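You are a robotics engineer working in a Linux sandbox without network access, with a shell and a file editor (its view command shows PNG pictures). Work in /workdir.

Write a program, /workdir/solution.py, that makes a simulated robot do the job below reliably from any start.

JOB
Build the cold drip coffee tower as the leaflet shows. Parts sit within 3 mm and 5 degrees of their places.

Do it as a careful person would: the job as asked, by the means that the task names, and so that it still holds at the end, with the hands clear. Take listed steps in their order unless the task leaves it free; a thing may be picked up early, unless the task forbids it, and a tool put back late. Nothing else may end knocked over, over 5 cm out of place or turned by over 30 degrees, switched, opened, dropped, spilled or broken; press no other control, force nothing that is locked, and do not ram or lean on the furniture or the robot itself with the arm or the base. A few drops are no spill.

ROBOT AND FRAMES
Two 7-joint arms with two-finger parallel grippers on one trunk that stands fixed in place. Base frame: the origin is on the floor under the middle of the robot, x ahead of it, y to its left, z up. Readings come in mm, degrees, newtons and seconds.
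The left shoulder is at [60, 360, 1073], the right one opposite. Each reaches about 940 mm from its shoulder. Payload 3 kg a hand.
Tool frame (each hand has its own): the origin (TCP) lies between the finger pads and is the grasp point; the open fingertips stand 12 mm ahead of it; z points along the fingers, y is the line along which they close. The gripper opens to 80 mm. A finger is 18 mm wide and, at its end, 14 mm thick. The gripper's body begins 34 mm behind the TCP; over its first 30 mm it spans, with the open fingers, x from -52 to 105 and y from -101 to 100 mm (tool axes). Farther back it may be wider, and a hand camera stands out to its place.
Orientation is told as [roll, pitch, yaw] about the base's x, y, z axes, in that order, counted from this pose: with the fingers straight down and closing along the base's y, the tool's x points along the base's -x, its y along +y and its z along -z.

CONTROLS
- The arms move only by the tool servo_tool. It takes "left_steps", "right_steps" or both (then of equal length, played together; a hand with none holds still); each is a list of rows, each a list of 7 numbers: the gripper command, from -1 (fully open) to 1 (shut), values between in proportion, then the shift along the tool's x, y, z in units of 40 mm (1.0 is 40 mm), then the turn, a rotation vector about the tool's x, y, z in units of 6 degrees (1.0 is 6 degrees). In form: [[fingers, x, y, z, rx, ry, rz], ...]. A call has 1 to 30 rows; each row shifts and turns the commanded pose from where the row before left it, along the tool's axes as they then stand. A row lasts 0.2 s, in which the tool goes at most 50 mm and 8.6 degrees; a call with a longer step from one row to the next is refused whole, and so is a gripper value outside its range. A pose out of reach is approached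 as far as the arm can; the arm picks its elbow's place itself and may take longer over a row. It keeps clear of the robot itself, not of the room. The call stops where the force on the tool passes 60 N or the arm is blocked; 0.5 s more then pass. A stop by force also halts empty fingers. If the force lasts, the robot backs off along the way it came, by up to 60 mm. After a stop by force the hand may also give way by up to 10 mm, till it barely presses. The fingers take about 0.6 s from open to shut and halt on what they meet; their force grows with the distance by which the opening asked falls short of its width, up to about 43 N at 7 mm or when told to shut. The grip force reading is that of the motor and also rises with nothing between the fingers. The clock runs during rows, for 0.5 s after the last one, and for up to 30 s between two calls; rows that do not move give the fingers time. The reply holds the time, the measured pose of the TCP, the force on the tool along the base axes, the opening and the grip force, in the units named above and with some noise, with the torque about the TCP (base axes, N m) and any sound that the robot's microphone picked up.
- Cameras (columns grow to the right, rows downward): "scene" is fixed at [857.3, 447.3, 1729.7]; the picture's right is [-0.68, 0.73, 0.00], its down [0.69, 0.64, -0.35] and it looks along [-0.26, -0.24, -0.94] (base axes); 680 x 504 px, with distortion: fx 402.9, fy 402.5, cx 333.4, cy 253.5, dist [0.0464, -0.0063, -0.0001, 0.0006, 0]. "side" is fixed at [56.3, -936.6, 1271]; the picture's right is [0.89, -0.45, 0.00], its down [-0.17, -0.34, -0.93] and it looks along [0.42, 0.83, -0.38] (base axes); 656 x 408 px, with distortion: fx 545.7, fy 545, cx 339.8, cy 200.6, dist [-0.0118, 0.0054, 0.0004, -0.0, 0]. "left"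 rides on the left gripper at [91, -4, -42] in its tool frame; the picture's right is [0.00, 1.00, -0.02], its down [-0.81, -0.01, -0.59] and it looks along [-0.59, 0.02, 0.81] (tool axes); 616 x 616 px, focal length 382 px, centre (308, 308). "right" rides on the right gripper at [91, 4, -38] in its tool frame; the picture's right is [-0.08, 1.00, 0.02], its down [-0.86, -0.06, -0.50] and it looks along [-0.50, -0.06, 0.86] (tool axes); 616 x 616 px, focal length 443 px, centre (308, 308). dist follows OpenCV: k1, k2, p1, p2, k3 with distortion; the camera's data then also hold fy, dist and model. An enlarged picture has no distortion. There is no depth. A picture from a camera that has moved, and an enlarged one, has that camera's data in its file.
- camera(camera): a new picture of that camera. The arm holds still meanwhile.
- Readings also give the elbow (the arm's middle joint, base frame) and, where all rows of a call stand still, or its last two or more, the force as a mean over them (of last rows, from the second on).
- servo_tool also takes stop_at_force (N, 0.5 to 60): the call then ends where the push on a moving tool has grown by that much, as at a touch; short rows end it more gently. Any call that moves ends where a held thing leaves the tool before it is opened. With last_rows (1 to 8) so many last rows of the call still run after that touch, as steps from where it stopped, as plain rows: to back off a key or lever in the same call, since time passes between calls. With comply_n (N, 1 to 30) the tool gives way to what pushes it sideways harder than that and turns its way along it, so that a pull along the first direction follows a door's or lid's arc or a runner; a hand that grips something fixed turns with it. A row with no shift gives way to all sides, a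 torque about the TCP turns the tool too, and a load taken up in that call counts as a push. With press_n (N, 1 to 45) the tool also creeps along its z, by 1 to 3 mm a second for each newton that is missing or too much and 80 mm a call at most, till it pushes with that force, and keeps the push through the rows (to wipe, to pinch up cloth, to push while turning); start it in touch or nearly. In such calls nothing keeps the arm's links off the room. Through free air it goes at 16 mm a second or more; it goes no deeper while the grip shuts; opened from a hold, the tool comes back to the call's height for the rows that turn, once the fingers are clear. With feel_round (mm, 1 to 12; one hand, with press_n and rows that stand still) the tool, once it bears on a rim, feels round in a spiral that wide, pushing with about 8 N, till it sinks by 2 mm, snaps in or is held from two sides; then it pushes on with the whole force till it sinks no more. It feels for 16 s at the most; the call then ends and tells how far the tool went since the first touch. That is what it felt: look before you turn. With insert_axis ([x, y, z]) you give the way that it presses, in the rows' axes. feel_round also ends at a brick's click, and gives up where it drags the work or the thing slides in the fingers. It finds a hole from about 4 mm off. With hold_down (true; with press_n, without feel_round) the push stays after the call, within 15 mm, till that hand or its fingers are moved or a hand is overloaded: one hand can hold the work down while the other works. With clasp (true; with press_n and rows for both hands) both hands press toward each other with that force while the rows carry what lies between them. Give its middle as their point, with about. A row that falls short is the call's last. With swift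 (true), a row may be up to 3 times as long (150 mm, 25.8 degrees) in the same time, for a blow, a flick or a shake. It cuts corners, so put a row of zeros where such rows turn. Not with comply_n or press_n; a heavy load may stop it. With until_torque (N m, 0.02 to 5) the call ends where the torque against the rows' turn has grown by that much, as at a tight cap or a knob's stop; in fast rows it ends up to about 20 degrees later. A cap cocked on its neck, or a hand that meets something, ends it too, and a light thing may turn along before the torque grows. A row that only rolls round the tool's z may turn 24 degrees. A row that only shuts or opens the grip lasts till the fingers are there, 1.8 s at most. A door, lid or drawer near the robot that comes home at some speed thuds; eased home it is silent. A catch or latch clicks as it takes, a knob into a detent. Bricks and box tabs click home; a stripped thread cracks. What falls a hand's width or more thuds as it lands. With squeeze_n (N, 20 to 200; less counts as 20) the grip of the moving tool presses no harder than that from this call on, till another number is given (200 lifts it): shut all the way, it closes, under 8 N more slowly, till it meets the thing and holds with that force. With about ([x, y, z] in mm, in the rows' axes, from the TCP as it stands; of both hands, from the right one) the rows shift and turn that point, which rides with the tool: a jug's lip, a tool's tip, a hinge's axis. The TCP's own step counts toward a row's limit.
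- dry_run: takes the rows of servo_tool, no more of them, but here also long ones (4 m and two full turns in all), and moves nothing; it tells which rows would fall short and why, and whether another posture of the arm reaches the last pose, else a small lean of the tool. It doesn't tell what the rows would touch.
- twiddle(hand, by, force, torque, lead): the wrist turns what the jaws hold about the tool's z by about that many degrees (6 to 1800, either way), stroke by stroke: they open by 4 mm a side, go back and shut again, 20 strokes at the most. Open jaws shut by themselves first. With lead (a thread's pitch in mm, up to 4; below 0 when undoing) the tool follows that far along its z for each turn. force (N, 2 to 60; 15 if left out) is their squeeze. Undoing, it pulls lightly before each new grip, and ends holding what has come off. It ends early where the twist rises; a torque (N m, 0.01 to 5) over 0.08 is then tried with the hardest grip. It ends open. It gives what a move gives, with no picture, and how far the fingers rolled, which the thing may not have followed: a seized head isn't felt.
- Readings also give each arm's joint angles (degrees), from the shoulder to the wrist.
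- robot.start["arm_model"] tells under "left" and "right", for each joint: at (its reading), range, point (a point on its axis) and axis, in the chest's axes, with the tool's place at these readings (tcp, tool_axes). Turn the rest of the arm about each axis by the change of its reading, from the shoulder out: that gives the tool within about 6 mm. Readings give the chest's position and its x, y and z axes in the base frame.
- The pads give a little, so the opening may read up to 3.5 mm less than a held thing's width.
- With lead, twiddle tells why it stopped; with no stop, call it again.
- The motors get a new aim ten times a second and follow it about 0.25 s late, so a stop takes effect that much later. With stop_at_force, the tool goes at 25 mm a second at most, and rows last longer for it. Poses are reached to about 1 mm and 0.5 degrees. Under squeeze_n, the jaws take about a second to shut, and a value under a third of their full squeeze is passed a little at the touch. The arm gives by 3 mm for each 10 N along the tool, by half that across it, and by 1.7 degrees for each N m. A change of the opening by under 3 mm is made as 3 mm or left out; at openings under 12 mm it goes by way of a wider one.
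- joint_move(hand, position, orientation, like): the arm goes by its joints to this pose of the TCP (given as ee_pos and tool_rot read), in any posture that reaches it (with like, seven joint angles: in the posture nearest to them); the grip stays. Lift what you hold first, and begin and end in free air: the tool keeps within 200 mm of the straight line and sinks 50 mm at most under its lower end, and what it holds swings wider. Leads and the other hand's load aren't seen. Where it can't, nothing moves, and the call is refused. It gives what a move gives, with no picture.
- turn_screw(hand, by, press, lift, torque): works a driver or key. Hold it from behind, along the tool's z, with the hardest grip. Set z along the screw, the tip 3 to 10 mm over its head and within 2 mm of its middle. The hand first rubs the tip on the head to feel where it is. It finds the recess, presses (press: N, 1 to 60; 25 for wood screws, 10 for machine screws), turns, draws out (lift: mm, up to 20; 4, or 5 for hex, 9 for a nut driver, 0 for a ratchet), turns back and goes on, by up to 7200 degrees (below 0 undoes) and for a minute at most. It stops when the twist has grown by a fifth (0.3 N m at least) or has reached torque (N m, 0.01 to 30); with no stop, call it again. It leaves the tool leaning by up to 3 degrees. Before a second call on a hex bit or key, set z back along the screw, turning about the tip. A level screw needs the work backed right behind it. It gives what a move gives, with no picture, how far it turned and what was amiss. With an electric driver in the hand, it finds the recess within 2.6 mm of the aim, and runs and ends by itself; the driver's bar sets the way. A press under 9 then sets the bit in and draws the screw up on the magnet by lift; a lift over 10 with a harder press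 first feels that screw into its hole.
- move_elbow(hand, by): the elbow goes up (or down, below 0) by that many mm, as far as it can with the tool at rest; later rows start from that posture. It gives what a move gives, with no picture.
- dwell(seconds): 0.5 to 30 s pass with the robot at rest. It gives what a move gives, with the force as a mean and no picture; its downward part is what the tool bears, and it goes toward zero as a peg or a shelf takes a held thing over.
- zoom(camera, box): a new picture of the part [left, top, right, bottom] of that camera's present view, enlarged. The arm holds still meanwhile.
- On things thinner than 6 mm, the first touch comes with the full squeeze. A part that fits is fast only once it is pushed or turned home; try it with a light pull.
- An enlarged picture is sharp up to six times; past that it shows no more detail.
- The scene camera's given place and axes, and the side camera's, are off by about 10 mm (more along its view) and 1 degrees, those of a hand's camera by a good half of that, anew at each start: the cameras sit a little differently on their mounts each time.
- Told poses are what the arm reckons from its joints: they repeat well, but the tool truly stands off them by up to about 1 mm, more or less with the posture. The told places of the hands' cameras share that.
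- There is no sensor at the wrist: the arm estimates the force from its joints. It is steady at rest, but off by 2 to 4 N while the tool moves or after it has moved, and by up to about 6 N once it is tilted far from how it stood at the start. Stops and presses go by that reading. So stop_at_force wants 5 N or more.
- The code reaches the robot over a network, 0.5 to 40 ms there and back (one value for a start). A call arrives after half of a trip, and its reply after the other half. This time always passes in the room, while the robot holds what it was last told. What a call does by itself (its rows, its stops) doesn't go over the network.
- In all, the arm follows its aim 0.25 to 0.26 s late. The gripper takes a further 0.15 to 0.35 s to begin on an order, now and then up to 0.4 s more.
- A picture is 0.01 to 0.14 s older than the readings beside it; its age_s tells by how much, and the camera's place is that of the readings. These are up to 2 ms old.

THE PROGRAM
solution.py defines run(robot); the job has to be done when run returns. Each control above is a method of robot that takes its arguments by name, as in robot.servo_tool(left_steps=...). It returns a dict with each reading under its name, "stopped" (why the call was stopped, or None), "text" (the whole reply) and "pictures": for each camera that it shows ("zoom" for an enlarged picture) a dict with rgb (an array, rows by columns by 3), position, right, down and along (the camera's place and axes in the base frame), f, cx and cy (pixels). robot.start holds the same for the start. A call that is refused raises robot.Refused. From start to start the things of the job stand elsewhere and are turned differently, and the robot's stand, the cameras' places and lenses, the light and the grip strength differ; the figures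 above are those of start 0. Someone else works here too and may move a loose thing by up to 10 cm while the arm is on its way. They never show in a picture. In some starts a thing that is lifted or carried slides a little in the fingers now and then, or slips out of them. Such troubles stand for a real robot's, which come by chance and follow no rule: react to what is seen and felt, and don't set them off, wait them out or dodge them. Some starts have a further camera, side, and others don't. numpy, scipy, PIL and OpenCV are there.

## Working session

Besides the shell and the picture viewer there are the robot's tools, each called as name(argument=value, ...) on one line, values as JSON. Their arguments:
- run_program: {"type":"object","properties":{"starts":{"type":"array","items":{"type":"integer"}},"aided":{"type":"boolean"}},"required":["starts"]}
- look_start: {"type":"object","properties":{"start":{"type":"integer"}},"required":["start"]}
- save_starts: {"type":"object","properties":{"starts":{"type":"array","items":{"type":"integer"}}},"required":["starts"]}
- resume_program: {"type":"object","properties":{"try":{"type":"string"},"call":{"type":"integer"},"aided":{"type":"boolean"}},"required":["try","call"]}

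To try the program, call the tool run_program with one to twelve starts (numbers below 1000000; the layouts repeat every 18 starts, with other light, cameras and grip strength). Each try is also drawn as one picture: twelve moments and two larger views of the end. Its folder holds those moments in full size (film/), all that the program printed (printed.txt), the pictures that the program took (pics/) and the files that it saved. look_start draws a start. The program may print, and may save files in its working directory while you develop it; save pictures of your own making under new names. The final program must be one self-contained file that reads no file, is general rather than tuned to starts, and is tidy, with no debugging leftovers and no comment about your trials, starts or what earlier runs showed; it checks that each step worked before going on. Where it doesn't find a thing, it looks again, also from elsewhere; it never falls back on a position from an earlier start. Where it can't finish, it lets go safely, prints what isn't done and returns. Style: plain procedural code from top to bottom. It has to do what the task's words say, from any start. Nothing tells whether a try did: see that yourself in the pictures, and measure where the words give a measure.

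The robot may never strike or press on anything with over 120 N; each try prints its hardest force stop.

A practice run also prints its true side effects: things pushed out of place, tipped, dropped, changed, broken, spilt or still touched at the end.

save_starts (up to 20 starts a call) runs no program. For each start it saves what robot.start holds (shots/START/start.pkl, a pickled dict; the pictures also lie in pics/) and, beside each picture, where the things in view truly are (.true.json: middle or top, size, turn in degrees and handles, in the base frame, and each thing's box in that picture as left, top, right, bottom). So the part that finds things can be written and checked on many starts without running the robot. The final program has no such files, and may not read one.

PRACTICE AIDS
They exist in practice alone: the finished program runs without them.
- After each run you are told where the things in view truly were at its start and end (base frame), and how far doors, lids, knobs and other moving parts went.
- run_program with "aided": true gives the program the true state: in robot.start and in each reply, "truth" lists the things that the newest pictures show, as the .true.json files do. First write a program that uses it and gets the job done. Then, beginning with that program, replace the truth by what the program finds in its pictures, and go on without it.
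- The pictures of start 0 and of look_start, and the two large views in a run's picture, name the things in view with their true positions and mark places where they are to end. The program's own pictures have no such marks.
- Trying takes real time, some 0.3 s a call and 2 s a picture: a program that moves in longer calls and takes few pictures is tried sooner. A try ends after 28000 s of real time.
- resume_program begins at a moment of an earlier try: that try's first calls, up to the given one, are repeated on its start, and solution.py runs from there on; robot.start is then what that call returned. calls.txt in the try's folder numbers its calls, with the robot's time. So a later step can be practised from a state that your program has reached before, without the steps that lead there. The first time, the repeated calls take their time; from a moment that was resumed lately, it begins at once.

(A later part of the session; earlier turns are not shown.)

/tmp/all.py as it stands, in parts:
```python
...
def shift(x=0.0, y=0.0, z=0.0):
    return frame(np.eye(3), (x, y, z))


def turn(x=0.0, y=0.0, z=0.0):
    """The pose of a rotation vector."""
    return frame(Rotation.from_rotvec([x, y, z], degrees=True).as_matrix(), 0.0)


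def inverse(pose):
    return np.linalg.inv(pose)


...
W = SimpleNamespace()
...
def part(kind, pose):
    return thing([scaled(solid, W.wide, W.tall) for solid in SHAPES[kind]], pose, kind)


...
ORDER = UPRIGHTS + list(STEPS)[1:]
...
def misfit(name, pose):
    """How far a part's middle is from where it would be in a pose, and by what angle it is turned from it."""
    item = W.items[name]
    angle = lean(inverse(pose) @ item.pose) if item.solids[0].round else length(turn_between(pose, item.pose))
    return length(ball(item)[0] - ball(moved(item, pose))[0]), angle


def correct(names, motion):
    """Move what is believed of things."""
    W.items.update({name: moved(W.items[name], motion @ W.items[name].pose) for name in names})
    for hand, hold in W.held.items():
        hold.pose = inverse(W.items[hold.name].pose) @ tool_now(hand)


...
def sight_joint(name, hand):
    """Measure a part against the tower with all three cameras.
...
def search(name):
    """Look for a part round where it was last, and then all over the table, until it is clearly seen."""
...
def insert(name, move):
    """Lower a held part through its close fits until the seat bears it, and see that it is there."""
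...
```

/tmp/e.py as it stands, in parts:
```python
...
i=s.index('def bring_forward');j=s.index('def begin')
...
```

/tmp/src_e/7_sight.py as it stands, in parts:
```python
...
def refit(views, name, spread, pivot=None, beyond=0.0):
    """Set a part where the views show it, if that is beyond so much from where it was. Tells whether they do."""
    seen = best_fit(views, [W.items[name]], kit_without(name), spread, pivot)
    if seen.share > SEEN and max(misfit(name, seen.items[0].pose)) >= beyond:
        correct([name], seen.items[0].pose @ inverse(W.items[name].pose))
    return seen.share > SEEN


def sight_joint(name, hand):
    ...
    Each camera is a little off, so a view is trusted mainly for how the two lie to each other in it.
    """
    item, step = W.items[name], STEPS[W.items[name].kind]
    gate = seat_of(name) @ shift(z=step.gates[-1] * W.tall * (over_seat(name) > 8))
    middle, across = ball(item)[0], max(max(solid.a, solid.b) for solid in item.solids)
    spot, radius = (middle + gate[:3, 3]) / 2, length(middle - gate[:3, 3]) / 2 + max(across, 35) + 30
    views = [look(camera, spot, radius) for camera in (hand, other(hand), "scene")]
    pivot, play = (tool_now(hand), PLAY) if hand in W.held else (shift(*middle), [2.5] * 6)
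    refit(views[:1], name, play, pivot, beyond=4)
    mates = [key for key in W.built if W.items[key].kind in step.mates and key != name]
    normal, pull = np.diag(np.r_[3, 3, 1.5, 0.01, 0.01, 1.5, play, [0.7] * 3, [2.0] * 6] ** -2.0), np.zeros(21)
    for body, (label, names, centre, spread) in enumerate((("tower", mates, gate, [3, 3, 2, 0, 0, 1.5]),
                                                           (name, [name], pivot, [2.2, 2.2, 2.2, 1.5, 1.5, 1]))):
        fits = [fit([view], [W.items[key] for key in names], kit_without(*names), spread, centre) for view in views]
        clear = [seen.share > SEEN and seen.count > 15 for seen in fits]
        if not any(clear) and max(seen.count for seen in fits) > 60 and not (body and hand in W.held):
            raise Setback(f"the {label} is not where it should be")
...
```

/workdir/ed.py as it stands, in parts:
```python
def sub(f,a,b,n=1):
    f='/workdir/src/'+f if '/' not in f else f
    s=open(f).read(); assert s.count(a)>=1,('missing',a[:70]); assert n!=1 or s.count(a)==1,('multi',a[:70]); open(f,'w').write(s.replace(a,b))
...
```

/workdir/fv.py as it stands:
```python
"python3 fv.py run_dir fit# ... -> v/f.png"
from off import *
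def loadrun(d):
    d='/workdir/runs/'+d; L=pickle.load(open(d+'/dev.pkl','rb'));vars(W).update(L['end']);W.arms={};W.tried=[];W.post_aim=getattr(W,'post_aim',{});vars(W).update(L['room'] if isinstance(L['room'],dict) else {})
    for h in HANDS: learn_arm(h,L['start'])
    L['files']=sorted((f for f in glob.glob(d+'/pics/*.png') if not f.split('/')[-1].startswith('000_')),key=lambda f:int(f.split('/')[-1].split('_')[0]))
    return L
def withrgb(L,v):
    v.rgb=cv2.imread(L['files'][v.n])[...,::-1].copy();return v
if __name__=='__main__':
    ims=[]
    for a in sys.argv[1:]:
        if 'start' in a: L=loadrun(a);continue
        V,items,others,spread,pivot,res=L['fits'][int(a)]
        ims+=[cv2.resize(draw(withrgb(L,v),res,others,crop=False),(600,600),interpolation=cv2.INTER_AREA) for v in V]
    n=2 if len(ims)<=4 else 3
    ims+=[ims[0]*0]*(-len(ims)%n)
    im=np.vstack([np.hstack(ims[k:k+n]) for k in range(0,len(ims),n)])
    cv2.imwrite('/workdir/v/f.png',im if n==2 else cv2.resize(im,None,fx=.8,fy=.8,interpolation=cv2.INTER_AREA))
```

```bash
cd /workdir && grep -n "PICK tank lid" runs/024_start13/dev.txt && awk '/PICK tank lid/{f=1} f' runs/024_start13/dev.txt | cut -c1-170 | head -70
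```

```text
579:PICK tank lid r[2,0,22 t45 ^ w67]1.0 t 685.6 state 22 call 465
PICK tank lid r[2,0,22 t45 ^ w67]1.0 t 685.6 state 22 call 465
   swing r 689.2 [ 538. -362. 1257.] [ 11. -14. -11. 107.   2.  88. -47.] dq 1 w 75.7  
   swing r 690.9 [ 695. -216. 1186.] [ 28.  18.  -7.  80. -29.  86. -62.] dq 2 w 75.7  
   swing r 692.4 [ 754. -221.  931.] [ 28.  36. -10.  94. -50.  54. -68.] dq 0 w 75.7  
   fit#319 tank lid ['r160'] sh 1.00 n 253 [-0.4 -0.3  0.8  0.   0.   0. ]
   glide r 696.0 pick [  9.1 -17.2 -45.5] left [0.1 0.5 0.3] 0.4 dF [ 1.9 -0.4  1.4] w 75.7 
   fit#320 tank lid ['r161'] sh 0.78 n 337 [-0.4  0.5  0.4 -0.  -0.   0. ]
   glide r 699.0 pick [  2.6  -3.9 -23. ] left [ 0.6 -0.3 -0.3] 0.2 dF [-2.   0.7 -1.2] w 75.7 
   grip tank lid 67.3 66.4 36.0 True
   glide r 703.8 pick [ 0.  0. 50.] left [0.3 0.1 0.6] 0.0 dF [ 2.5 -0.9 -1.8] w 66.4 
PLACE tank lid r[2,0,22 t45 ^ w67]2.1 t 703.8 state 23 call 476
   swing r 705.3 [ 719. -182. 1100.] [ 30.  15.  -8. 104. -51.  52. -86.] dq 3 w 66.4  
   swing r 707.2 [ 730.   55. 1317.] [  32.   26.    5.   62.  -31.   56. -138.] dq 1 w 66.4  
   fit#321 tank lid ['r162'] sh 0.59 n 185 [ 0.4  0.5  1.5 -0.3 -1.1 -0.2]
   fit#322 tank lid ['r162'] sh 0.58 n 183 [ 0.5  0.5  1.6 -0.3 -1.8 -0.2]
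   fit#323 tank lid ['r162'] sh 0.58 n 184 [-0.  0.  0. -0. -0. -0.]
   fit#324 tank lid ['r162'] sh 0.58 n 185 [ 0.5  0.5  1.6 -0.3 -1.9 -0.2]
   fit#325 tank lid ['r162'] sh 0.58 n 183 [-0.  0. -0. -0. -0.  0.]
   fit#326 dark shelf ['r162'] sh 0.85 n 463 [-0.1  0.2  0.6 -0.   0.   0.1]
   fit#327 dark shelf ['l163'] sh 0.64 n 630 [-1.1 -1.3  0.   0.  -0.   0. ]
   fit#328 dark shelf ['s164'] sh 0.76 n 139 [-0.2  1.1 -0.6 -0.   0.  -0. ]
   fit#329 tank lid ['r162'] sh 0.59 n 184 [ 0.4  0.5  1.5 -0.2 -0.7 -0.1]
   fit#330 tank lid ['l163'] sh 0.84 n 159 [ 0.   0.5  1.4 -0.3  0.  -0.1]
   fit#331 tank lid ['s164'] sh 1.00 n 46 [-1.8 -0.7 -0.3 -0.  -0.3 -0. ]
   joint [  0.5  57.  130.1] -> [  0.3  56.1 128.6] lean 0.4
   glide r 713.5 line_up [ 55.9   2.8 -82.6] left [-0.8 -0.3 -1. ] 0.3 dF [-1.6  0.4  0.7] w 66.4 
   fit#332 tank lid ['r165'] sh 0.50 n 147 [ 1.1 -0.1 -0.2 -0.  -0.8 -0. ]
   fit#333 tank lid ['r165'] sh 0.50 n 148 [ 1.2 -0.1 -0.2 -0.  -1.1 -0. ]
   fit#334 tank lid ['r165'] sh 0.48 n 147 [ 0.  -0.  -0.  -0.   0.1 -0. ]
   fit#335 tank lid ['r165'] sh 0.75 n 180 [  3.   -0.1   3.    0.1 -16.8   0.2]
   fit#336 tank lid ['r165'] sh 0.78 n 181 [ 0.1  0.  -0.   0.  -0.3  0.1]
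   fit#337 dark shelf ['r165'] sh 0.99 n 107 [-0.2  0.   0.9 -0.   0.  -0. ]
   fit#338 dark shelf ['l166'] sh 0.66 n 623 [-0.5 -0.8 -0.1 -0.  -0.  -0.2]
   fit#339 dark shelf ['s167'] sh 1.00 n 14 [-0.6  0.7 -0.1  0.   0.   0.1]
   fit#340 tank lid ['r165'] sh 0.77 n 173 [ 0.   0.  -0.   0.1 -0.   0.1]
   fit#341 tank lid ['l166'] sh 0.12 n 237 [-2.2  0.2  2.3 -0.9  1.1 -0.7]
   fit#342 tank lid ['s167'] sh 0.83 n 59 [ 1.2  1.9 -0.2 -0.2  1.  -0.1]
   joint [ 0.3 -0.9 47. ] -> [ 0.4  1.7 47.4] lean 16.7
   glide r 715.0 place [0.  0.  1.1] left [-0.1 -0.3  0.3] 0.0 dF [ 0.8  0.2 -0.3] w 66.4 
   glide r 719.5 place [-56.7  -3.6  81.3] left [ 0.3  0.6 -0.5] 0.0 dF [ 1.  -1.9  0.9] w 66.4 
Setback: the tank lid has slid in the fingers
   fit#343 base ['l168', 's169'] sh 0.65 n 1743 [ 0.3 -0.4 -0.  -0.   0.  -0.1]
PLACE tank lid r[6,0,22 t62 ^ w67]2.0 t 722.1 state 24 call 491
   swing r 724.4 [ 713.   73. 1300.] [  40.   24.    2.   71.  -60.   56. -104.] dq 1 w 66.4  
   fit#344 tank lid ['r170'] sh 0.64 n 178 [-0.2  0.1 -0.1  0.  -0.8  0.1]
   fit#345 dark shelf ['r170'] sh 0.69 n 144 [-0.2  0.2 -0.1 -0.   0.   0.2]
   fit#346 dark shelf ['l171'] sh 0.67 n 651 [-1.1 -1.  -0.5  0.  -0.   0.2]
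   fit#347 dark shelf ['s172'] sh 0.75 n 181 [ 0.5  1.1 -0.5 -0.  -0.   0.2]
   fit#348 tank lid ['r170'] sh 0.62 n 182 [-0.3  0.2 -0.1  0.2 -0.6  0.2]
   fit#349 tank lid ['l171'] sh 0.15 n 87 [ 1.9  0.8 -1.6  0.2 -0.   0.2]
   fit#350 tank lid ['s172'] sh 0.44 n 68 [ 0.3  2.5 -0.3 -0.3  0.3 -0.1]
   joint [ 18.3  68.1 111.5] -> [ 17.8  68.5 113.9] lean 0.5
   glide r 730.4 line_up [ 69.3 -13.9 -68. ] left [ 0.3  0.4 -0.5] 0.3 dF [-0.7  0.8 -0.2] w 66.4 
   fit#351 tank lid ['r173'] sh 0.76 n 173 [-0.4 -0.5 -0.   0.2 -1.5  0.1]
   fit#352 dark shelf ['r173'] sh 0.78 n 46 [ 0.4  0.7  0.2 -0.   0.   0.2]
   fit#353 dark shelf ['l174'] sh 0.62 n 635 [-1.2 -0.6  0.7 -0.  -0.  -0.2]
   fit#354 dark shelf ['s175'] sh 1.00 n 1 [-0.   0.4 -0.1  0.   0.   0.1]
   fit#355 tank lid ['r173'] sh 0.72 n 203 [-1.  -0.6  0.1  0.1 -0.2  0.1]
   fit#356 tank lid ['l174'] sh 0.13 n 106 [-1.8  1.2  0.3 -0.3  0.2 -0.2]
   fit#357 tank lid ['s175'] sh 0.66 n 79 [-1.7  1.3 -1.3  0.2  0.5  0.2]
   joint [-0.3  0.4 46.4] -> [ 0.  -0.1 45.4] lean 0.3
   glide r 740.7 enter [  0.   0. -12.] left [ 0.3  0.3 -0.8] 0.0 dF [ 1.3 -1.6  1.4] w 66.4 
   fit#358 tank lid ['r176'] sh 0.73 n 171 [-0.  -0.1  0.6  0.  -1.1 -0.1]
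   fit#359 dark shelf ['r176'] sh 0.75 n 53 [-0.1 -0.2 -0.3 -0.   0.   0.3]
   fit#360 dark shelf ['l177'] sh 0.65 n 630 [-1.1 -1.2  0.4 -0.  -0.  -0.2]
   fit#361 dark shelf ['s178'] sh 1.00 n 11 [ 1.   1.6 -0.5 -0.  -0.  -1.1]
   fit#362 tank lid ['r176'] sh 0.73 n 168 [-0.2 -0.2  0.5 -0.1 -0.4 -0.1]
   fit#363 tank lid ['l177'] sh 0.18 n 118 [-0.8  1.3 -0.2 -0.3  0.2 -0.2]
   fit#364 tank lid ['s178'] sh 0.48 n 67 [-0.7  1.8 -0.9 -0.3 -0.  -0.1]
   joint [-0.1  0.2 35.3] -> [ 0.1  0.2 34.9] lean 0.5
```

```bash
cd /workdir && cat off.py | head -60; cat jv.py; cat t5.py
```

```text
import glob,pickle,time,sys
import tools
from tools import truth,mont
exec(compile(''.join(open(f).read() for f in sorted(glob.glob('/workdir/src/[0-9]_*.py'))),'/tmp/all.py','exec'))
open('/tmp/all.py','w').write(''.join(open(f).read() for f in sorted(glob.glob('/workdir/src/[0-9]_*.py'))))
np.set_printoptions(suppress=True,precision=2,linewidth=200,legacy='1.25')
NAMES={'base':'tower base','upright':'tower upright','carafe':'glass carafe'}
def boot(s):
    st=W.reply=pickle.load(open(f'/workdir/shots/{s}/start.pkl','rb'));W.arms={};W.held={};W.table=0;W.post_aim={};W.tried=[]
    W.random=np.random.default_rng(0);W.trim={h:np.zeros(13) for h in HANDS}
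    for h in HANDS: learn_arm(h,st)
    W.told_mount={h:inverse(tool_now(h))@camera_pose(st['pictures'][h]) for h in HANDS}
def load(s):
    boot(s);V=[]
    for l in pickle.load(open(f'/workdir/runs/00{8 if s==5 else 7}_start{s}/log.pkl','rb')):
        if l['tag']=='over': W.reply=l['r'];V.append(make_view(l['pic'],l['h']))
    return V
def draw(view,items,others=(),k=2,crop=True,gain=None):
    e=expected_edges(view,items,others)
    im=np.clip(view.rgb[...,::-1]*(gain or 150/W.white[view.camera].mean()),0,255).astype(np.uint8)
    lo,hi=np.zeros(2,int),np.array(im.shape[1::-1])
    if crop and len(e.points):
        c=(e.pixels.min(0)+e.pixels.max(0))/2;r=np.ptp(e.pixels,axis=0).max()/2+14
        lo=np.maximum(c-r,0).astype(int);hi=np.minimum(c+r,hi).astype(int)
    im=im[lo[1]:hi[1],lo[0]:hi[0]];k=900/max(im.shape[:2]);im=cv2.resize(im,None,fx=k,fy=k,interpolation=cv2.INTER_CUBIC)
    if len(e.points):
        o,c=edge_offsets(edge_strengths(view,e,6))
        for p,oo,cc in zip(e.pixels,o,c):
            cv2.circle(im,tuple(np.rint((p-lo+.5)*k-.5).astype(int).tolist()),2,(0,255,0) if cc and abs(oo)<1.5 else (0,0,255),-1)
    return im
STARTS=[0,1,2,3,5,6,8,10,11,12,14,15,16]
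def sv(s):
    w,V,things,pts=pickle.load(open(f'/tmp/sv{s}.pkl','rb'));vars(W).update(w);return V,things,pts
"python3 jv.py run name hand fit# : replay a joint sighting and draw the joint solution on the 3 views"
from t5 import *
if __name__=='__main__':
  ims=[];A=sys.argv[1:]
  g=off.fit
  def f(V,it,*a):
    r=g(V,it,*a);print('  ',it[0].kind,V[0].camera,'%.2f'%r.share,r.count,r.change[:6]);return r
  off.fit=f
  while A:
    d,name,hand,k=A[:4];A=A[4:];L=loadrun(d);k=int(k);name=[n for n in ORDER if n.startswith(name)][0]
    replay(L,name,hand,[k,k+1,k+2],np.zeros(3))
    print((inverse(seat_of(name))@W.items[name].pose)[:3,3])
    mates=[key for key in W.built if W.items[key].kind in STEPS[W.items[name].kind].mates]+[name]
    ims.append(np.hstack([cv2.resize(draw(L['fits'][j][0][0],[W.items[n] for n in mates],kit_without(*mates),crop=False),(560,560),interpolation=cv2.INTER_AREA) for j in (k,k+1,k+2)]))
  cv2.imwrite('v/f.png',np.vstack(ims))
"replay sight_joint on the last hover sight before each seating; compare with offset implied by the seated tool pose"
from fv import *
import off,re
def cases(d):
    L=loadrun(d); name=None; last=[]; S=[]; out=[]
    for l in open(f'runs/{d}/dev.txt'):
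        if l.startswith('PLACE'): m=re.match(r'PLACE (.*?) ([lr])\[',l); name=m[1]; hand={'l':'left','r':'right'}[m[2]]; S=[]
        elif 'fit#' in l: last.append(int(l.split('#')[1].split()[0]))
        elif l.startswith('   joint'): S.append(last[-3:])
        elif 'before release' in l and len(S)>1:
            foot=re.search(r"'foot (\S+)'",l)
            if not foot or abs(float(foot[1])-STEPS[name.replace('first ','').replace('second ','')].height)<2: out.append((name,hand,S[-2],S[-1]))
    return L,out
def replay(L,name,hand,F,kick):
    V=[withrgb(L,L['fits'][k][0][0]) for k in F]; _,items,others,_,tool,_=L['fits'][F[0]]
    names=list(L['end']['items']); o=list(others); o.insert(names.index(name),items[0])
    W.items={n:part(i.kind,i.pose) for n,i in zip(names,o)}; W.built=['base']+ORDER[:ORDER.index(name)]
    W.held={hand:SimpleNamespace(name=name,hand=hand,pose=None)}
    off.tool_now=lambda h:tool; off.look=lambda c,*a,**k:[v for v in V if v.camera==c][0]
    correct(W.built,shift(*kick))
    for _ in range(2): sight_joint(name,hand)
    return tool
if __name__=='__main__':
    E={}
    for d in [a for a in sys.argv[1:] if 'start' in a] or ['015_start0','015_start1','014_start2','014_start3','014_start5','015_start6','015_start7','015_start8','015_start9']:
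        L,C=cases(d); row=[]
        for name,hand,F,G in C:
            if [a for a in sys.argv[1:] if 'start' not in a] and not any(a in name for a in sys.argv[1:]): continue
            W.random=np.random.default_rng(1)
            try: replay(L,name,hand,F,np.random.default_rng(F[0]).normal(0,1,3))
            except Setback as e: row.append(str(e)); continue
            e=(inverse(seat_of(name))@L['fits'][G[0]][4]@inverse(W.held[hand].pose))[:3,3]
            row.append('%s#%d %s'%(name[:3],F[0],str(e.round(1)).replace('  ',' '))); E.setdefault(W.items[name].kind,[]).append(e)
        print(d[9:],' '.join(row),flush=True)
    for k,e in E.items(): print(k,'mean',np.mean(e,0),'rms',np.sqrt(np.mean(np.square(e),0)))
```

```bash
cd /workdir && export OMP_NUM_THREADS=1 && cat > t9.py <<'E'
"slide recovery: perturb believed in-hand pose, replay sight_joint, compare with unperturbed"
from t5 import *
def cases2(d):
    L=loadrun(d); last=[]; out=[]; n=0
    for l in open(f'runs/{d}/dev.txt'):
        if l.startswith('PLACE'): m=re.match(r'PLACE (.*?) ([lr])\[',l); name=m[1]; hand={'l':'left','r':'right'}[m[2]]; n=0
        elif 'fit#' in l: last.append(int(l.split('#')[1].split()[0]))
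        elif l.startswith('   joint'):
            n+=1
            if n==1+len(out)%2: out.append((name,hand,last[-3:])); n=9
    return L,out
def replay2(L,name,hand,F,kick):
    V=[withrgb(L,L['fits'][k][0][0]) for k in F]; _,items,others,_,tool,_=L['fits'][F[0]]
    names=list(L['end']['items']); o=list(others); o.insert(names.index(name),items[0])
    W.items={n:part(i.kind,i.pose) for n,i in zip(names,o)}; W.built=['base']+ORDER[:ORDER.index(name)]
    W.held={hand:SimpleNamespace(name=name,hand=hand,pose=None)}
    off.tool_now=lambda h:tool; off.look=lambda c,*a,**k:[v for v in V if v.camera==c][0]
    correct([name],tool@kick@inverse(tool))
    for _ in range(2): sight_joint(name,hand)
    return W.items[name].pose
if __name__=='__main__':
    bad=n=0;t0=time.time()
    for d in [a for a in sys.argv[1:] if 'start' in a]:
        L,C=cases2(d); row=[]
        for name,hand,F in C:
            if [a for a in sys.argv[1:] if 'start' not in a] and not any(a in name for a in sys.argv[1:]): continue
            W.random=np.random.default_rng(1); r=np.random.default_rng(F[0])
            try:
                p=replay2(L,name,hand,F,np.eye(4)); e=[]
                for sg in (-1,1):
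                    kick=shift(r.uniform(-6,6),0,r.uniform(-6,6))@turn(y=sg*r.uniform(8,20))
                    replay2(L,name,hand,F,kick); m=max(misfit(name,p)); e.append('%.0f'%m); bad+=m>2; n+=1
            except Setback as ex: e=[str(ex)]
            row.append(name[:3]+'#%d '%F[0]+'/'.join(e))
        print(d[9:],'  '.join(row),flush=True)
    print(bad,'bad of',n,'%.0f s'%(time.time()-t0))
E
(python3 t9.py 024_start2 024_start3 024_start9 > /tmp/a.txt &  python3 t9.py 024_start5 024_start15 018_start0 >/tmp/b.txt; wait; cat /tmp/a.txt /tmp/b.txt)
```

```text
2 fir#8 0/0  sec#45 0/0  car#68 0/0  pal#107 7/0  gro#144 0/0  sho#181 7/3  dar#204 0/0  wat#241 0/0  dri#264 0/0  tan#323 0/0
3 fir#10 1/0  sec#47 0/0  car#72 0/0  pal#111 0/0  gro#148 0/0  sho#189 0/7  dar#212 1/0  wat#249 0/0  dri#272 17/22  tan#331 3/4
9 fir#115 0/0  sec#152 0/0  car#175 0/0  pal#222 0/0  gro#259 0/0  sho#304 5/19  dar#327 0/1  wat#368 0/0  dri#391 0/0  tan#456 0/0
10 bad of 60 86 s
5 fir#8 0/0  sec#45 0/0  car#68 11/0  pal#107 0/0  gro#144 0/0  sho#181 0/14  dar#204 2/11  wat#241 0/0  dri#264 0/9  tan#315 0/1
15 fir#12 0/4  sec#49 0/0  car#72 1/1  pal#127 0/0  gro#164 0/0  sho#209 0/0  dar#232 0/0  wat#277 0/0  dri#300 0/3  tan#359 0/0
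0 fir#8 0/0  sec#59 0/0  car#82 1/22  pal#121 14/0  gro#158 0/0  sho#195 0/3  dar#222 0/0  wat#267 0/0  dri#290 1/1  tan#376 0/0
9 bad of 60 88 s
```

```bash
cd /workdir && export OMP_NUM_THREADS=1 && cat src/3_survey.py | sed -n 150,237p && python3 - <<'E'
from ed import *
sub('7_sight.py',"refit(views[:1], name, play, pivot, beyond=4)","refit(views, name, play, pivot, beyond=3)")
E
(python3 t9.py 024_start2 024_start3 024_start9 > /tmp/a.txt &  python3 t9.py 024_start5 024_start15 018_start0 >/tmp/b.txt; wait; cat /tmp/a.txt /tmp/b.txt)
```

```text
def speckle(view):
    """Small dark dots, as on the shower screen."""
    grey = cv2.GaussianBlur(np.log(view.rgb.mean(axis=2, dtype=np.float32) + 8), (0, 0), 0.7)
    ring = cv2.circle(np.zeros((7, 7), np.uint8), (3, 3), 3, 1)
    return np.clip(cv2.erode(grey, ring) - grey - 0.04, 0, 0.15)


def resting(kind, side=0):
    """A part at the origin of the table, standing as in the tower or turned onto its side or head."""
    item = part(kind, turn(y=side))
    points = apply(item.pose, np.vstack([outline(solid, UP, 2.0)[0] for solid in item.solids]))
    middle = ball(item)[0]
    return moved(item, shift(-middle[0], -middle[1], W.table - points[:, 2].min()) @ item.pose)


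def likeness(picture, item, height):
    """How much each cell of a plan picture looks like the middle of the thing, from 0 to 1."""
    half = int(ball(item)[1] / CELL) + 4
    cells = CELL * np.stack(np.mgrid[-half:half + 1, -half:half + 1], axis=-1)
    points, pattern, body = on_level(cells, height).reshape(-1, 3), 0.0, False
    for eye in np.array([(-250, -150, 420), (-250, 150, 420), (-80, 0, 420)]) + height * UP:
        colour = np.nan_to_num(render([item], eye, unit(points - eye))[1], nan=1.1).reshape(*cells.shape[:2], 3)
        pattern, body = pattern + (colour - 1) @ FEATURES.T / 3, body | (colour != 1).any(axis=2)
    mask = ndimage.binary_fill_holes(ndimage.binary_dilation(body, iterations=3))

    def mean(image, kernel):
        return cv2.filter2D(image, -1, (kernel / mask.sum()).astype(np.float32))

    common = sum(mean(picture[..., k], pattern[..., k]) for k in range(3))
    level, power = mean(picture, mask), mean(length(picture) ** 2, mask)
    own_level, own_power = pattern[mask].mean(axis=0), np.mean(length(pattern[mask]) ** 2)
    own_variance = own_power - own_level @ own_level
    same_colour = common / np.sqrt((power + 0.2 * own_power) * own_power)
    same_form = (common - level @ own_level) / np.sqrt((power - length(level) ** 2 + 0.2 * own_variance) * own_variance)
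    return np.maximum(same_colour, 0) * np.maximum(same_form, 0)


def candidates(views, kind, others, side=0):
    """The likeliest poses of a part on the table, clear of the other things."""
    item = resting(kind, side)
    height, period = (ball(item)[0][2] - W.table + 5, 360 * (side < 180)) if side else PLAN_VIEWS[kind]
    points = on_level(MAP, W.table + height * (1 if side else W.tall))
    yaws = np.arange(0, max(period, 1), 6.0)
    if kind == "shower screen":
        speckles = cv2.GaussianBlur(plan_picture(*plan_layers(views, points, speckle)), (0, 0), 12 / CELL)
        scores = np.array([speckles] * len(yaws))
    else:
        picture = plan_picture(*plan_layers(views, points))
        scores = np.array([likeness(picture, moved(item, turn(z=yaw) @ item.pose), points[0, 0, 2]) for yaw in yaws])
    floor = on_level(MAP, W.table + 5)
    for other in others:
        near = length(floor - ball(other)[0]) < ball(other)[1] + 20
        local = apply(inverse(other.pose), floor[near])
        scores[:, near] *= np.min([solid_distance(solid, local) for solid in other.solids], axis=0) > 8
    found, toppled = [], period == 360 and item.solids[0].round
    for _ in range(8 if toppled else 3):
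        best, *cell = np.unravel_index(np.argmax(scores), scores.shape)
        found.append(moved(item, shift(*MAP[tuple(cell)]) @ turn(z=yaws[best]) @ item.pose))
        alike = abs((yaws - yaws[best] + 180) % 360 - 180) <= (42 if toppled else 180)
        scores[alike[:, None, None] & (length(MAP - MAP[tuple(cell)]) < 35)] = -1
    return found


def sliding(kind, across, turning):
    """The spread of a thing that can only slide and turn on the table."""
    return [across, across, 0, 0, 0, 0 if SHAPES[kind][0].round else turning]


def merit(result):
    return result.share * min(result.count, 60)


def locate(views, kind, others, side):
    """The best fit of a part anywhere on the table."""
    spread = [6, 6, 0, 0, 0, 10 if SHAPES[kind][0].round else 4] if side % 180 else sliding(kind, 6, 4)
    return max((fit(views, [item], others, spread) for item in candidates(views, kind, others, side)), key=merit)


def measure_kit(views):
    """Set the kit's two scales and the table's height from an upright and the pale shelf."""
    W.wide = W.tall = 1.0
    for kind, side, scales in (("upright", 90, (0.08, 0.08)), ("pale shelf", 0, (0.04, 0)), ("upright", 90, (0, 0.03))):
        fits = [fit(views, [item], [], [7, 7, 3, 0, 0, 3, *scales]) for item in candidates(views, kind, [], side)]
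        change = max(fits, key=lambda result: result.share).change
        W.table, W.wide, W.tall = W.table + change[2], W.wide * (1 + change[6]), W.tall * (1 + change[7])


2 fir#8 0/0  sec#45 0/0  car#68 0/0  pal#107 0/0  gro#144 0/0  sho#181 8/0  dar#204 0/0  wat#241 0/0  dri#264 1/1  tan#323 0/0
3 fir#10 0/0  sec#47 0/0  car#72 0/0  pal#111 0/0  gro#148 0/0  sho#189 0/0  dar#212 0/0  wat#249 0/0  dri#272 3/2  tan#331 1/0
9 fir#115 0/0  sec#152 0/0  car#175 0/0  pal#222 0/0  gro#259 0/0  sho#304 7/3  dar#327 0/0  wat#368 0/0  dri#391 0/1  tan#456 0/0
4 bad of 60 104 s
5 fir#8 0/0  sec#45 0/0  car#68 0/0  pal#107 0/0  gro#144 0/0  sho#181 0/0  dar#204 1/2  wat#241 0/0  dri#264 0/0  tan#315 0/0
15 fir#12 0/0  sec#49 0/0  car#72 0/0  pal#127 0/0  gro#164 0/0  sho#209 0/0  dar#232 0/0  wat#277 0/0  dri#300 0/0  tan#359 0/0
0 fir#8 0/0  sec#59 0/0  car#82 1/1  pal#121 0/0  gro#158 0/0  sho#195 26/0  dar#222 0/0  wat#267 0/0  dri#290 0/0  tan#376 0/0
1 bad of 60 111 s
```

```bash
cd /workdir && export OMP_NUM_THREADS=1 && awk '/before release carafe/{f=1} f' runs/024_start12/dev.txt | grep -v swing | cut -c1-150 | head -64; grep -h "fit#.* base \['l[0-9]*', " runs/024_start*/dev.txt | awk '{for(i=1;i<=NF;i++) if($i=="sh") printf "%s ", $(i+1)}'
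```

```text
  before release carafe off [-0.5  0.4  1.4] ang 0.7 ('TRUE err', array([0. , 0.6, 1.8]), 'tilt', 2, 'foot 22.9')
   glide r 304.2 let_go [-58.4  -0.8  64.7] left [-0.1  0.5 -0.6] 0.1 dF [ 3.7  0.5 -0.1] w 45.8 
   fit#118 carafe ['r62'] sh 0.24 n 388 [-3.1 -0.9 -2.7  0.1 -1.4  0. ]
   fit#119 carafe ['r62'] sh 0.69 n 511 [-17.8   0.   -0.1   0.6  12.    0. ]
   fit#120 carafe ['r62'] sh 0.69 n 512 [-0.2 -0.5  0.1 -0.5  0.1  0.3]
   fit#121 base ['r62'] sh 0.18 n 599 [ 5.3  0.5 -0.8  0.  -0.  -0.7]
   fit#122 base ['l63'] sh 0.07 n 781 [-4.5 -2.7  3.1  0.   0.   0.9]
   fit#123 base ['s64'] sh 0.62 n 694 [-0.   5.8  1.8 -0.   0.   0.3]
   fit#124 carafe ['r62'] sh 0.70 n 499 [-0.2 -0.1  0.3 -0.2 -0.2  0. ]
   fit#125 carafe ['l63'] sh 0.69 n 322 [ 0.3 -3.6  1.6  0.1 -3.5  0.2]
   fit#126 carafe ['s64'] sh 0.68 n 76 [-4.3  0.1 -1.5 -0.1 -1.  -0. ]
   joint [-0.4 -0.1  1.4] -> [ 0.3 25.1  2.7] lean 10.0
  after release carafe off [ 0.  18.5  2.1] ang 10.0 ('TRUE err', array([ 3.5,  0.9, -1.6]), 'tilt', 7, 'foot 24.0')
Setback: the carafe sits askew
   fit#127 base ['l65', 'r66', 's67'] sh 0.31 n 1407 [-9.8  0.8  0.  -0.  -0.   0.3]
   fit#128 base ['l65', 'r66', 's67'] sh 0.36 n 1418 [-15.    0.7   0.   -0.    0.    0.8]
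   fit#129 base ['l65', 'r66', 's67'] sh 0.36 n 1409 [-0.2 -0.   0.  -0.   0.  -0. ]
   fit#130 base ['l65', 'r66', 's67'] sh 0.36 n 1417 [-14.3   0.7   0.   -0.    0.    0.8]
   fit#131 base ['l65', 'r66', 's67'] sh 0.36 n 1404 [-1.   0.   0.  -0.   0.   0.1]
   fit#132 base ['s68', 'l69'] sh 0.24 n 258 [ 0.1 -0.3  0.6 -1.5  1.1 -0.8]
   fit#133 base ['s68', 'l69'] sh 0.60 n 320 [-26.5  -0.3   4.3   0.6   7.    0. ]
   fit#134 base ['s68', 'l69'] sh 0.22 n 192 [ 0.2  0.2 -0.   0.3  0.2 -0. ]
   fit#135 base ['s68', 'l69'] sh 0.26 n 260 [ 0.4 -0.2  0.  -0.3  0.7 -0.1]
   fit#136 base ['s68', 'l69'] sh 0.60 n 333 [-0.1 -0.   0.2 -0.2  0.1 -0.1]
   LIKELIEST#2 base ['s68', 'l69'] sh 0.60 n 333 [739.3  81.8 736.2] lean 7 ([738.0, 81.0, 736.0], 7)
   fit#137 base ['s68', 'l69', 'l70'] sh 0.28 n 481 [-0.3 -0.1  1.8  0.9  1.1 -0.2]
   fit#138 base ['s68', 'l69', 'l70'] sh 0.56 n 430 [-27.7  -0.7   5.1   0.1   6.8  -0.2]
   fit#139 base ['s68', 'l69', 'l70'] sh 0.58 n 461 [-0.8 -0.4  1.  -0.3 -0.3 -0.1]
   fit#140 base ['s68', 'l69', 'l70'] sh 0.57 n 453 [-0.9 -0.4  1.  -0.3 -0.3 -0.1]
   fit#141 base ['s68', 'l69', 'l70'] sh 0.34 n 333 [-2.3  1.8 -3.3  1.6  0.8 -1.3]
   fit#142 base ['s68', 'l69', 'l70'] sh 0.28 n 473 [-0.1 -0.   0.5  0.2  0.8 -0. ]
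   fit#143 base ['s68', 'l69', 'l70'] sh 0.56 n 450 [ 0.1 -0.   0.3 -0.   0.  -0. ]
   fit#144 base ['s68', 'l69', 'l70'] sh 0.57 n 453 [-0.1  0.  -0.   0.  -0.1 -0. ]
   fit#145 base ['s68', 'l69', 'l70'] sh 0.57 n 450 [-0. -0. -0.  0.  0.  0.]
   LIKELIEST#3 base ['s68', 'l69', 'l70'] sh 0.57 n 453 [738.4  81.4 737.2] lean 7 ([738.0, 81.0, 736.0], 7)
   fit#146 carafe ['s71', 'l72'] sh 0.61 n 167 [-3.7 -1.   3.1 -1.8 -1.9  0.3]
   fit#147 carafe ['s71', 'l72'] sh 0.75 n 143 [-3.8 -0.7  2.9 -0.9 -2.6  0.1]
   fit#148 carafe ['s71', 'l72'] sh 0.78 n 142 [-0.2 -0.  -0.  -0.6  0.5  0.1]
   fit#149 carafe ['s71', 'l72'] sh 0.78 n 143 [-0.  -0.1  0.3 -1.2  1.3  0.1]
   fit#150 carafe ['s71', 'l72'] sh 0.11 n 100 [-0.3  0.1 -0.   0.1  0.   0. ]
   fit#151 carafe ['s71', 'l72'] sh 0.10 n 133 [ 0.   0.1  0.3 -0.1  0.3 -0. ]
   fit#152 carafe ['s71', 'l72'] sh 0.11 n 92 [-0.4  0.2  0.3 -0.2 -0.1  0. ]
   fit#153 carafe ['s71', 'l72'] sh 0.71 n 145 [ 0.   0.1  0.2 -0.   0.3 -0. ]
   fit#154 carafe ['s71', 'l72'] sh 0.76 n 145 [-0.   0.   0.1 -0.1  0.4  0. ]
   fit#155 carafe ['s71', 'l72'] sh 0.75 n 147 [-0.  -0.2  0.1 -0.6  0.4  0.1]
   fit#156 carafe ['s71', 'l72'] sh 0.66 n 164 [-0.1 -0.3 -0.2 -0.4 -0.4  0.1]
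   LIKELIEST#4 carafe ['s71', 'l72'] sh 0.76 n 145 [743.7  81.2 783.5] lean 8 ([744.0, 81.0, 782.0], 7)
   fit#157 carafe ['s71', 'l72', 'l73'] sh 0.72 n 274 [-2.8 -0.5  4.3 -1.5 -2.1  0.3]
   fit#158 carafe ['s71', 'l72', 'l73'] sh 0.71 n 279 [-2.4 -0.2  4.7 -0.5 -3.1  0.1]
   fit#159 carafe ['s71', 'l72', 'l73'] sh 0.73 n 283 [ 1.1  0.3  1.7 -0.4  0.2  0. ]
   fit#160 carafe ['s71', 'l72', 'l73'] sh 0.73 n 282 [ 1.1  0.3  1.7 -0.4  0.2  0.1]
   fit#161 carafe ['s71', 'l72', 'l73'] sh 0.65 n 269 [ 0.7  0.2  0.6  0.3 -0.7 -0. ]
   fit#162 carafe ['s71', 'l72', 'l73'] sh 0.63 n 287 [ 0.7 -0.1  1.1 -1.1  0.6  0.1]
   fit#163 carafe ['s71', 'l72', 'l73'] sh 0.04 n 167 [ 0.1 -0.3 -0.3 -0.2 -0.   0. ]
   fit#164 carafe ['s71', 'l72', 'l73'] sh 0.10 n 138 [ 0.6  0.4 -0.3  0.   0.  -0.1]
   fit#165 carafe ['s71', 'l72', 'l73'] sh 0.06 n 249 [-1.5  1.2 -0.1 -0.6 -0.7  0. ]
   fit#166 carafe ['s71', 'l72', 'l73'] sh 0.75 n 279 [ 0.3  0.3  0.3  0.8 -0.7 -0.1]
   fit#167 carafe ['s71', 'l72', 'l73'] sh 0.70 n 283 [-0.1 -0.1 -0.   0.   0.1 -0. ]
   fit#168 carafe ['s71', 'l72', 'l73'] sh 0.72 n 279 [-0. -0.  0. -0.  0.  0.]
   fit#169 carafe ['s71', 'l72', 'l73'] sh 0.73 n 280 [-0.  -0.   0.  -0.   0.1  0. ]
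   fit#170 carafe ['s71', 'l72', 'l73'] sh 0.74 n 268 [ 0.5  0.2  0.9  0.1  0.1 -0. ]
   fit#171 carafe ['s71', 'l72', 'l73'] sh 0.63 n 283 [ 0. -0.  0.  0. -0. -0.]
   LIKELIEST#5 carafe ['s71', 'l72', 'l73'] sh 0.75 n 279 [745.   81.6 785. ] lean 7 ([744.0, 81.0, 782.0], 7)
PICK pale shelf l[41,2,15 t45 ^ w58]4.0 t 351.4 state 7 call 219
0.75 0.65 0.67 0.67 0.67 0.64 0.67 0.67 0.74 0.71 0.71 0.71 0.72 0.71 0.71 0.70 0.96 0.31 0.36 0.36 0.36 0.36 0.65 0.63 0.64 0.63 0.64 0.67 0.57 0.57 0.57 0.57 0.57 0.89 0.69 0.71 0.70 0.70 0.69 0.68 0.69 0.65 0.94 0.95 0.87 
```

```bash
cd /workdir && cat > sh.py <<'E'
"distribution of count-weighted shares in joint sightings"
import sys,glob,re,numpy as np
R={}
for run in sys.argv[1:]:
  for d in glob.glob(f'runs/{run}_start*'):
    F=[];rel=False
    try: lines=open(d+'/dev.txt').read().split('\n')
    except: continue
    for i,l in enumerate(lines):
        if 'fit#' in l: m=re.search(r'fit#(\d+) (.*?) \[.* sh (\S+) n (\d+)',l); F.append((int(m[1]),m[2],float(m[3]),int(m[4])))
        if l.startswith('   joint'):
            for lab,G in (('tower',F[-6:-3]),('part',F[-3:])):
                n=sum(g[3] for g in G)
                R.setdefault((lab+('R' if 'after release' in lines[i+1] and lab=='part' else ''),F[-1][1]),[]).append((round(sum(g[2]*g[3] for g in G)/max(n,1),2),d[5:].replace('_start','/'),G[0][0]))
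for k in sorted(R):
    v=sorted(R[k]); seen=set(); low=[x for x in v if not (x[1] in seen or seen.add(x[1]))][:4]
    print(k,len(v),'med',v[len(v)//2][0],' '.join('%.2f@%s#%d'%x for x in low))
E
python3 sh.py 018 024
```

```text
('part', 'carafe') 67 med 0.72 0.51@024/9#197 0.57@018/12#68 0.59@018/6#83 0.61@024/12#101
('part', 'dark shelf') 61 med 0.81 0.60@018/0#244 0.65@018/14#280 0.68@018/7#262 0.68@024/15#250
('part', 'drip valve') 91 med 0.75 0.46@024/4#327 0.52@018/0#315 0.52@024/15#336 0.53@018/7#350
('part', 'grounds glass') 58 med 0.76 0.42@024/1#188 0.48@024/15#182 0.48@024/9#281 0.52@024/12#251
('part', 'pale shelf') 100 med 0.96 0.84@024/4#147 0.87@024/3#132 0.88@018/0#142 0.90@024/15#148
('part', 'shower screen') 57 med 0.88 0.75@018/10#199 0.76@018/8#177 0.78@024/9#311 0.79@018/16#195
('part', 'tank lid') 120 med 0.75 0.36@024/3#360 0.44@024/13#391 0.56@024/9#449 0.57@018/8#394
('part', 'upright') 144 med 0.97 0.84@018/4#77 0.86@024/11#25 0.86@024/4#46 0.87@024/1#76
('part', 'water tank') 48 med 0.78 0.58@018/16#259 0.60@024/3#256 0.63@024/4#286 0.67@024/15#270
('partR', 'carafe') 21 med 0.66 0.54@018/4#139 0.57@024/4#108 0.60@018/16#104 0.61@018/6#101
('partR', 'dark shelf') 16 med 0.8 0.58@018/7#273 0.73@018/8#228 0.73@024/15#257 0.77@024/2#225
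('partR', 'drip valve') 16 med 0.72 0.61@024/15#343 0.62@024/4#345 0.64@018/17#307 0.64@024/12#496
('partR', 'grounds glass') 19 med 0.62 0.53@024/12#258 0.55@024/4#188 0.56@024/15#193 0.58@018/0#179
('partR', 'pale shelf') 19 med 0.97 0.88@024/3#139 0.89@018/10#145 0.90@024/4#154 0.94@018/0#149
('partR', 'shower screen') 18 med 0.81 0.40@024/30#234 0.64@024/1#257 0.74@024/2#195 0.78@018/17#199
('partR', 'tank lid') 16 med 0.81 0.61@024/3#367 0.66@024/9#484 0.75@018/0#404 0.77@024/15#387
('partR', 'upright') 46 med 0.98 0.86@018/6#31 0.87@024/3#31 0.92@018/0#73 0.93@018/14#29
('partR', 'water tank') 16 med 0.77 0.58@024/4#293 0.63@024/3#263 0.65@018/16#280 0.70@018/7#311
('tower', 'carafe') 88 med 0.84 0.29@024/12#121 0.62@024/3#83 0.65@018/10#89 0.69@018/12#83
('tower', 'dark shelf') 77 med 0.94 0.27@024/12#294 0.81@024/9#324 0.83@018/0#230 0.84@024/3#209
('tower', 'drip valve') 107 med 0.7 0.54@018/7#347 0.54@024/12#486 0.55@024/4#306 0.57@024/15#333
('tower', 'grounds glass') 77 med 0.95 0.80@024/3#159 0.83@018/17#152 0.86@024/1#185 0.88@024/11#176
('tower', 'pale shelf') 119 med 0.94 0.48@024/12#203 0.77@024/4#137 0.78@018/0#125 0.82@018/7#157
('tower', 'shower screen') 75 med 0.62 0.30@024/30#231 0.34@024/1#254 0.46@024/4#215 0.48@018/7#225
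('tower', 'tank lid') 136 med 0.67 0.47@018/7#395 0.50@024/3#335 0.52@024/4#409 0.54@024/15#384
('tower', 'upright') 190 med 0.85 0.55@024/1#73 0.57@018/16#52 0.61@018/13#59 0.62@018/10#59
('tower', 'water tank') 64 med 0.75 0.56@018/7#308 0.59@024/12#438 0.64@024/4#283 0.65@024/2#245
```

```bash
cd /workdir && python3 sm.py 024 1 9 11 30 | cut -c1-420 | head -60; cat t3.py
```

```text
1 table 639.1 wide 0.897 tall 0.907  | firupr l1.4 =l1.9 <servo_tool 174.6 the left tool went since the first touch: [-1.5, 1.3, -19.0] stopped in row 5 (left hand> x1 | secupr l2.4 =l1.7 <servo_tool 221.3 the left tool went since the first touch: [-1.4, -0.2, -18.1] stopped in row 5 (left han> x1 | car l1.8 =l5.7 x1 | palshe l2.2 =l3.3 | grogla l0.4 =l1.7 
    **Setback: no free way was found for the shower screen | shoscr r21.7 _r2.0 l0.7 =l4.9 
    **Setback: the shower screen sits askew l0.8 
    **Setback: the fingers missed the shower screen r1.0 
    **Setback: the fingers missed the shower screen l0.6 
    **Setback: the fingers missed the shower screen r1.1 
    **Setback: the fingers missed the shower screen l0.8 
    **Setback: the fingers missed the shower screen r0.9 
    **Setback: the fingers missed the shower screen l1.3 =l4.9 
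    **Setback: the tower is not where it should be _l0.6 
    **Not done: shower screen, dark shelf, water tank, drip valve, tank lid
9 table 739.6 wide 0.852 tall 0.952  | car r2.3 _r0.3 | darshe l2.1 
    **Setback: the dark shelf is not where it was l2.4 
    **Setback: the dark shelf is not where it was l3.1 _l1.5 | firupr l1.2 
    **Setback: the first upright is not where it was l1.9 =l1.5 | secupr l2.1 =l1.6 <servo_tool 457.0 the left tool went since the first touch: [-0.3, 0.9, -0.7]> x1 | car r1.5 =r6.5 x1 | palshe l1.4 >r1.5 =r3.5 | grogla l0.8 =l3.0 | shoscr l0.5 =l4.7 | darshe r2.1 =r1.0 | wattan r0.4 =r0.4 | drival r0.5 =r0.8 | tanlid r0.9 =r1.9 
    **The tower is built.
11 table 775.4 wide 0.897 tall 0.912  | car l0.9 _l0.3 | firupr l2.6 =l1.8 <servo_tool 201.9 the left tool went since the first touch: [1.4, -3.4, -19.1] stopped in row 5 (left hand> x1 | secupr l1.1 =l0.8 <servo_tool 250.6 the left tool went since the first touch: [2.1, 1.6, -19.2] stopped in row 5 (left hand)> x1 | car l1.7 =l4.6 x1 | palshe r1.4 >l1.6 =l2.9 | grogla l0.4 =l1.8 | shoscr l0.7 =l4.9 
    **Setback: the shower screen is not where it should be <servo_tool 511.3 heard: thud, thud> r28.6 
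    **Setback: the shower screen is not where it was r28.5 
    **Setback: the shower screen is not where it was r23.9 
    **Setback: the shower screen is not where it was r17.3 <joint_move 704.9 stopped (right hand): the force on the tool passed its limit at 71 N (the readings are f> 
    **Setback: the arm was stopped on its way 
    **Setback: the shower screen is nowhere to be seen 
    **Setback: the shower screen is nowhere to be seen 
    **Setback: the shower screen is nowhere to be seen 
    **Setback: no free way was found for the shower screen 
    **Not done: shower screen, dark shelf, water tank, drip valve, tank lid
30 table 718.7 wide 0.877 tall 0.870  | firupr l3.2 =l1.1 | secupr l1.6 <servo_tool 169.9 stopped in row 8 (left hand): the held thing left the tool; the commanded pose is now th> 
    **Setback: the second upright slipped out of the fingers l1.5 =l3.2 | car r2.9 =r7.1 x1 | palshe l4.0 =l4.6 | grogla l0.8 =l1.8 | shoscr r4.2 =r5.5 
    **Setback: the shower screen sits askew <servo_tool 490.9 heard: crash, thud> 
    **Setback: no free way was found for the shower screen 
    **Setback: the shower screen is nowhere to be seen 
    **Setback: the shower screen is nowhere to be seen r9.9 
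    **Setback: the fingers missed the shower screen 
    **Setback: the shower screen is nowhere to be seen 
    **Setback: the shower screen is nowhere to be seen r10.0 
    **Setback: the shower screen is not where it was 
    **Not done: shower screen, dark shelf, water tank, drip valve, tank lid
from off import *
def layout(s):
    try: V,_,pts=sv(s)
    except FileNotFoundError: V=None
    boot(s);T=truth(s)
    for t in truth(s+18):
        if not any(t['name']==u['name'] and length(np.subtract(t['centre'],u['centre']))<25 for u in T): T.append(t)
    g=lambda n:[t for t in T if t['name']==NAMES.get(n,n)]
    b=g('base')[0];W.table=b['foot_top_z'][0];W.wide=b['size'][0]/170;W.tall=g('upright')[0]['size'][2]/231
    W.items={};W.built=['base']
    for k in SHAPES:
        for i,t in enumerate(g(k) or (g('drip valve') if k=='valve holder' else [])):
            it=resting(k,90 if k=='upright' else 0)
            W.items[UPRIGHTS[i] if k=='upright' else k]=moved(it,shift(*t['centre'][:2],4*W.tall*(k=='drip valve'))@turn(z=t['yaw'])@it.pose)
    x=max(860,max(ball(i)[0][0]+ball(i)[1]*.8+15 for i in W.items.values() if abs(ball(i)[0][1]-150)<210))
    R=sorted(glob.glob(f'/workdir/runs/*_start{s}/dev.pkl'))
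    if R:
        st=pickle.load(open(R[-1],'rb'))['states'][0][3];W.fixtures=st['fixtures'][:1];W.table,W.wide,W.tall=st['table'],st['wide'],st['tall'];W.items={n:part(i.kind,i.pose) for n,i in st['items'].items()}
    else: W.fixtures=[find_leaflet(pts) if V else thing([box(50,220,-30,300,x=50)],shift(x,150,W.table)@turn(y=20))]
    if V: chart_room(V)
    else:
        import off; keep=dict(vars(W)); V,_,_=sv(0); keep['white']=W.white; vars(W).update(keep); chart_room(V); W.to_clutter=np.where(FLOOR_PLAN[...,1]<min(ball(i)[0][1] for i in kit_without()),W.to_doubt+10,100)
    W.fixtures+=room_limits();W.post={};choose_posts()
def desc(m):
    g=m.grasp.pose;return '%s[%d,%d,%d t%d %s w%d]%.1f'%(m.hand[0],*g[:3,3],180.4-lean(g),'^' if g[2,0]>.01 else 'v' if g[2,0]<-.01 else '-',m.grasp.width,m.cost)
if __name__=='__main__':
  for s in map(int,sys.argv[1:]):
    layout(s);b=W.items['base'].pose;t=time.time()
    if len(W.items)<12: print(s,'incomplete');continue
    order_uprights();o=[]
    for name in ORDER[2:]:
        c=cost_in_turn(name,W.items[name].pose)
        if c>AWKWARD:
            spot,way=plan_relay(name,c);o.append('RELAY %s %.0f %d '%(name,c,len(free_spots(name)))+' '.join(desc(m) for m in way))
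            if way: o[-1]+=str((W.items[name].pose-b)[:2,3].round())+str((spot-b)[:2,3].round());W.items[name]=moved(W.items[name],spot)
    for name in ORDER:
        way,c=plan(name)
        o.append(name[:2]+' %.0f'%c+'>'*(len(way)-2)+(' '+' '.join(desc(m) for m in way) if c>14 else ''))
        W.items[name]=moved(W.items[name],seat_of(name));W.built.append(name)
    print(s,'; '.join(o),'t %.0f'%(time.time()-t),flush=True)
```

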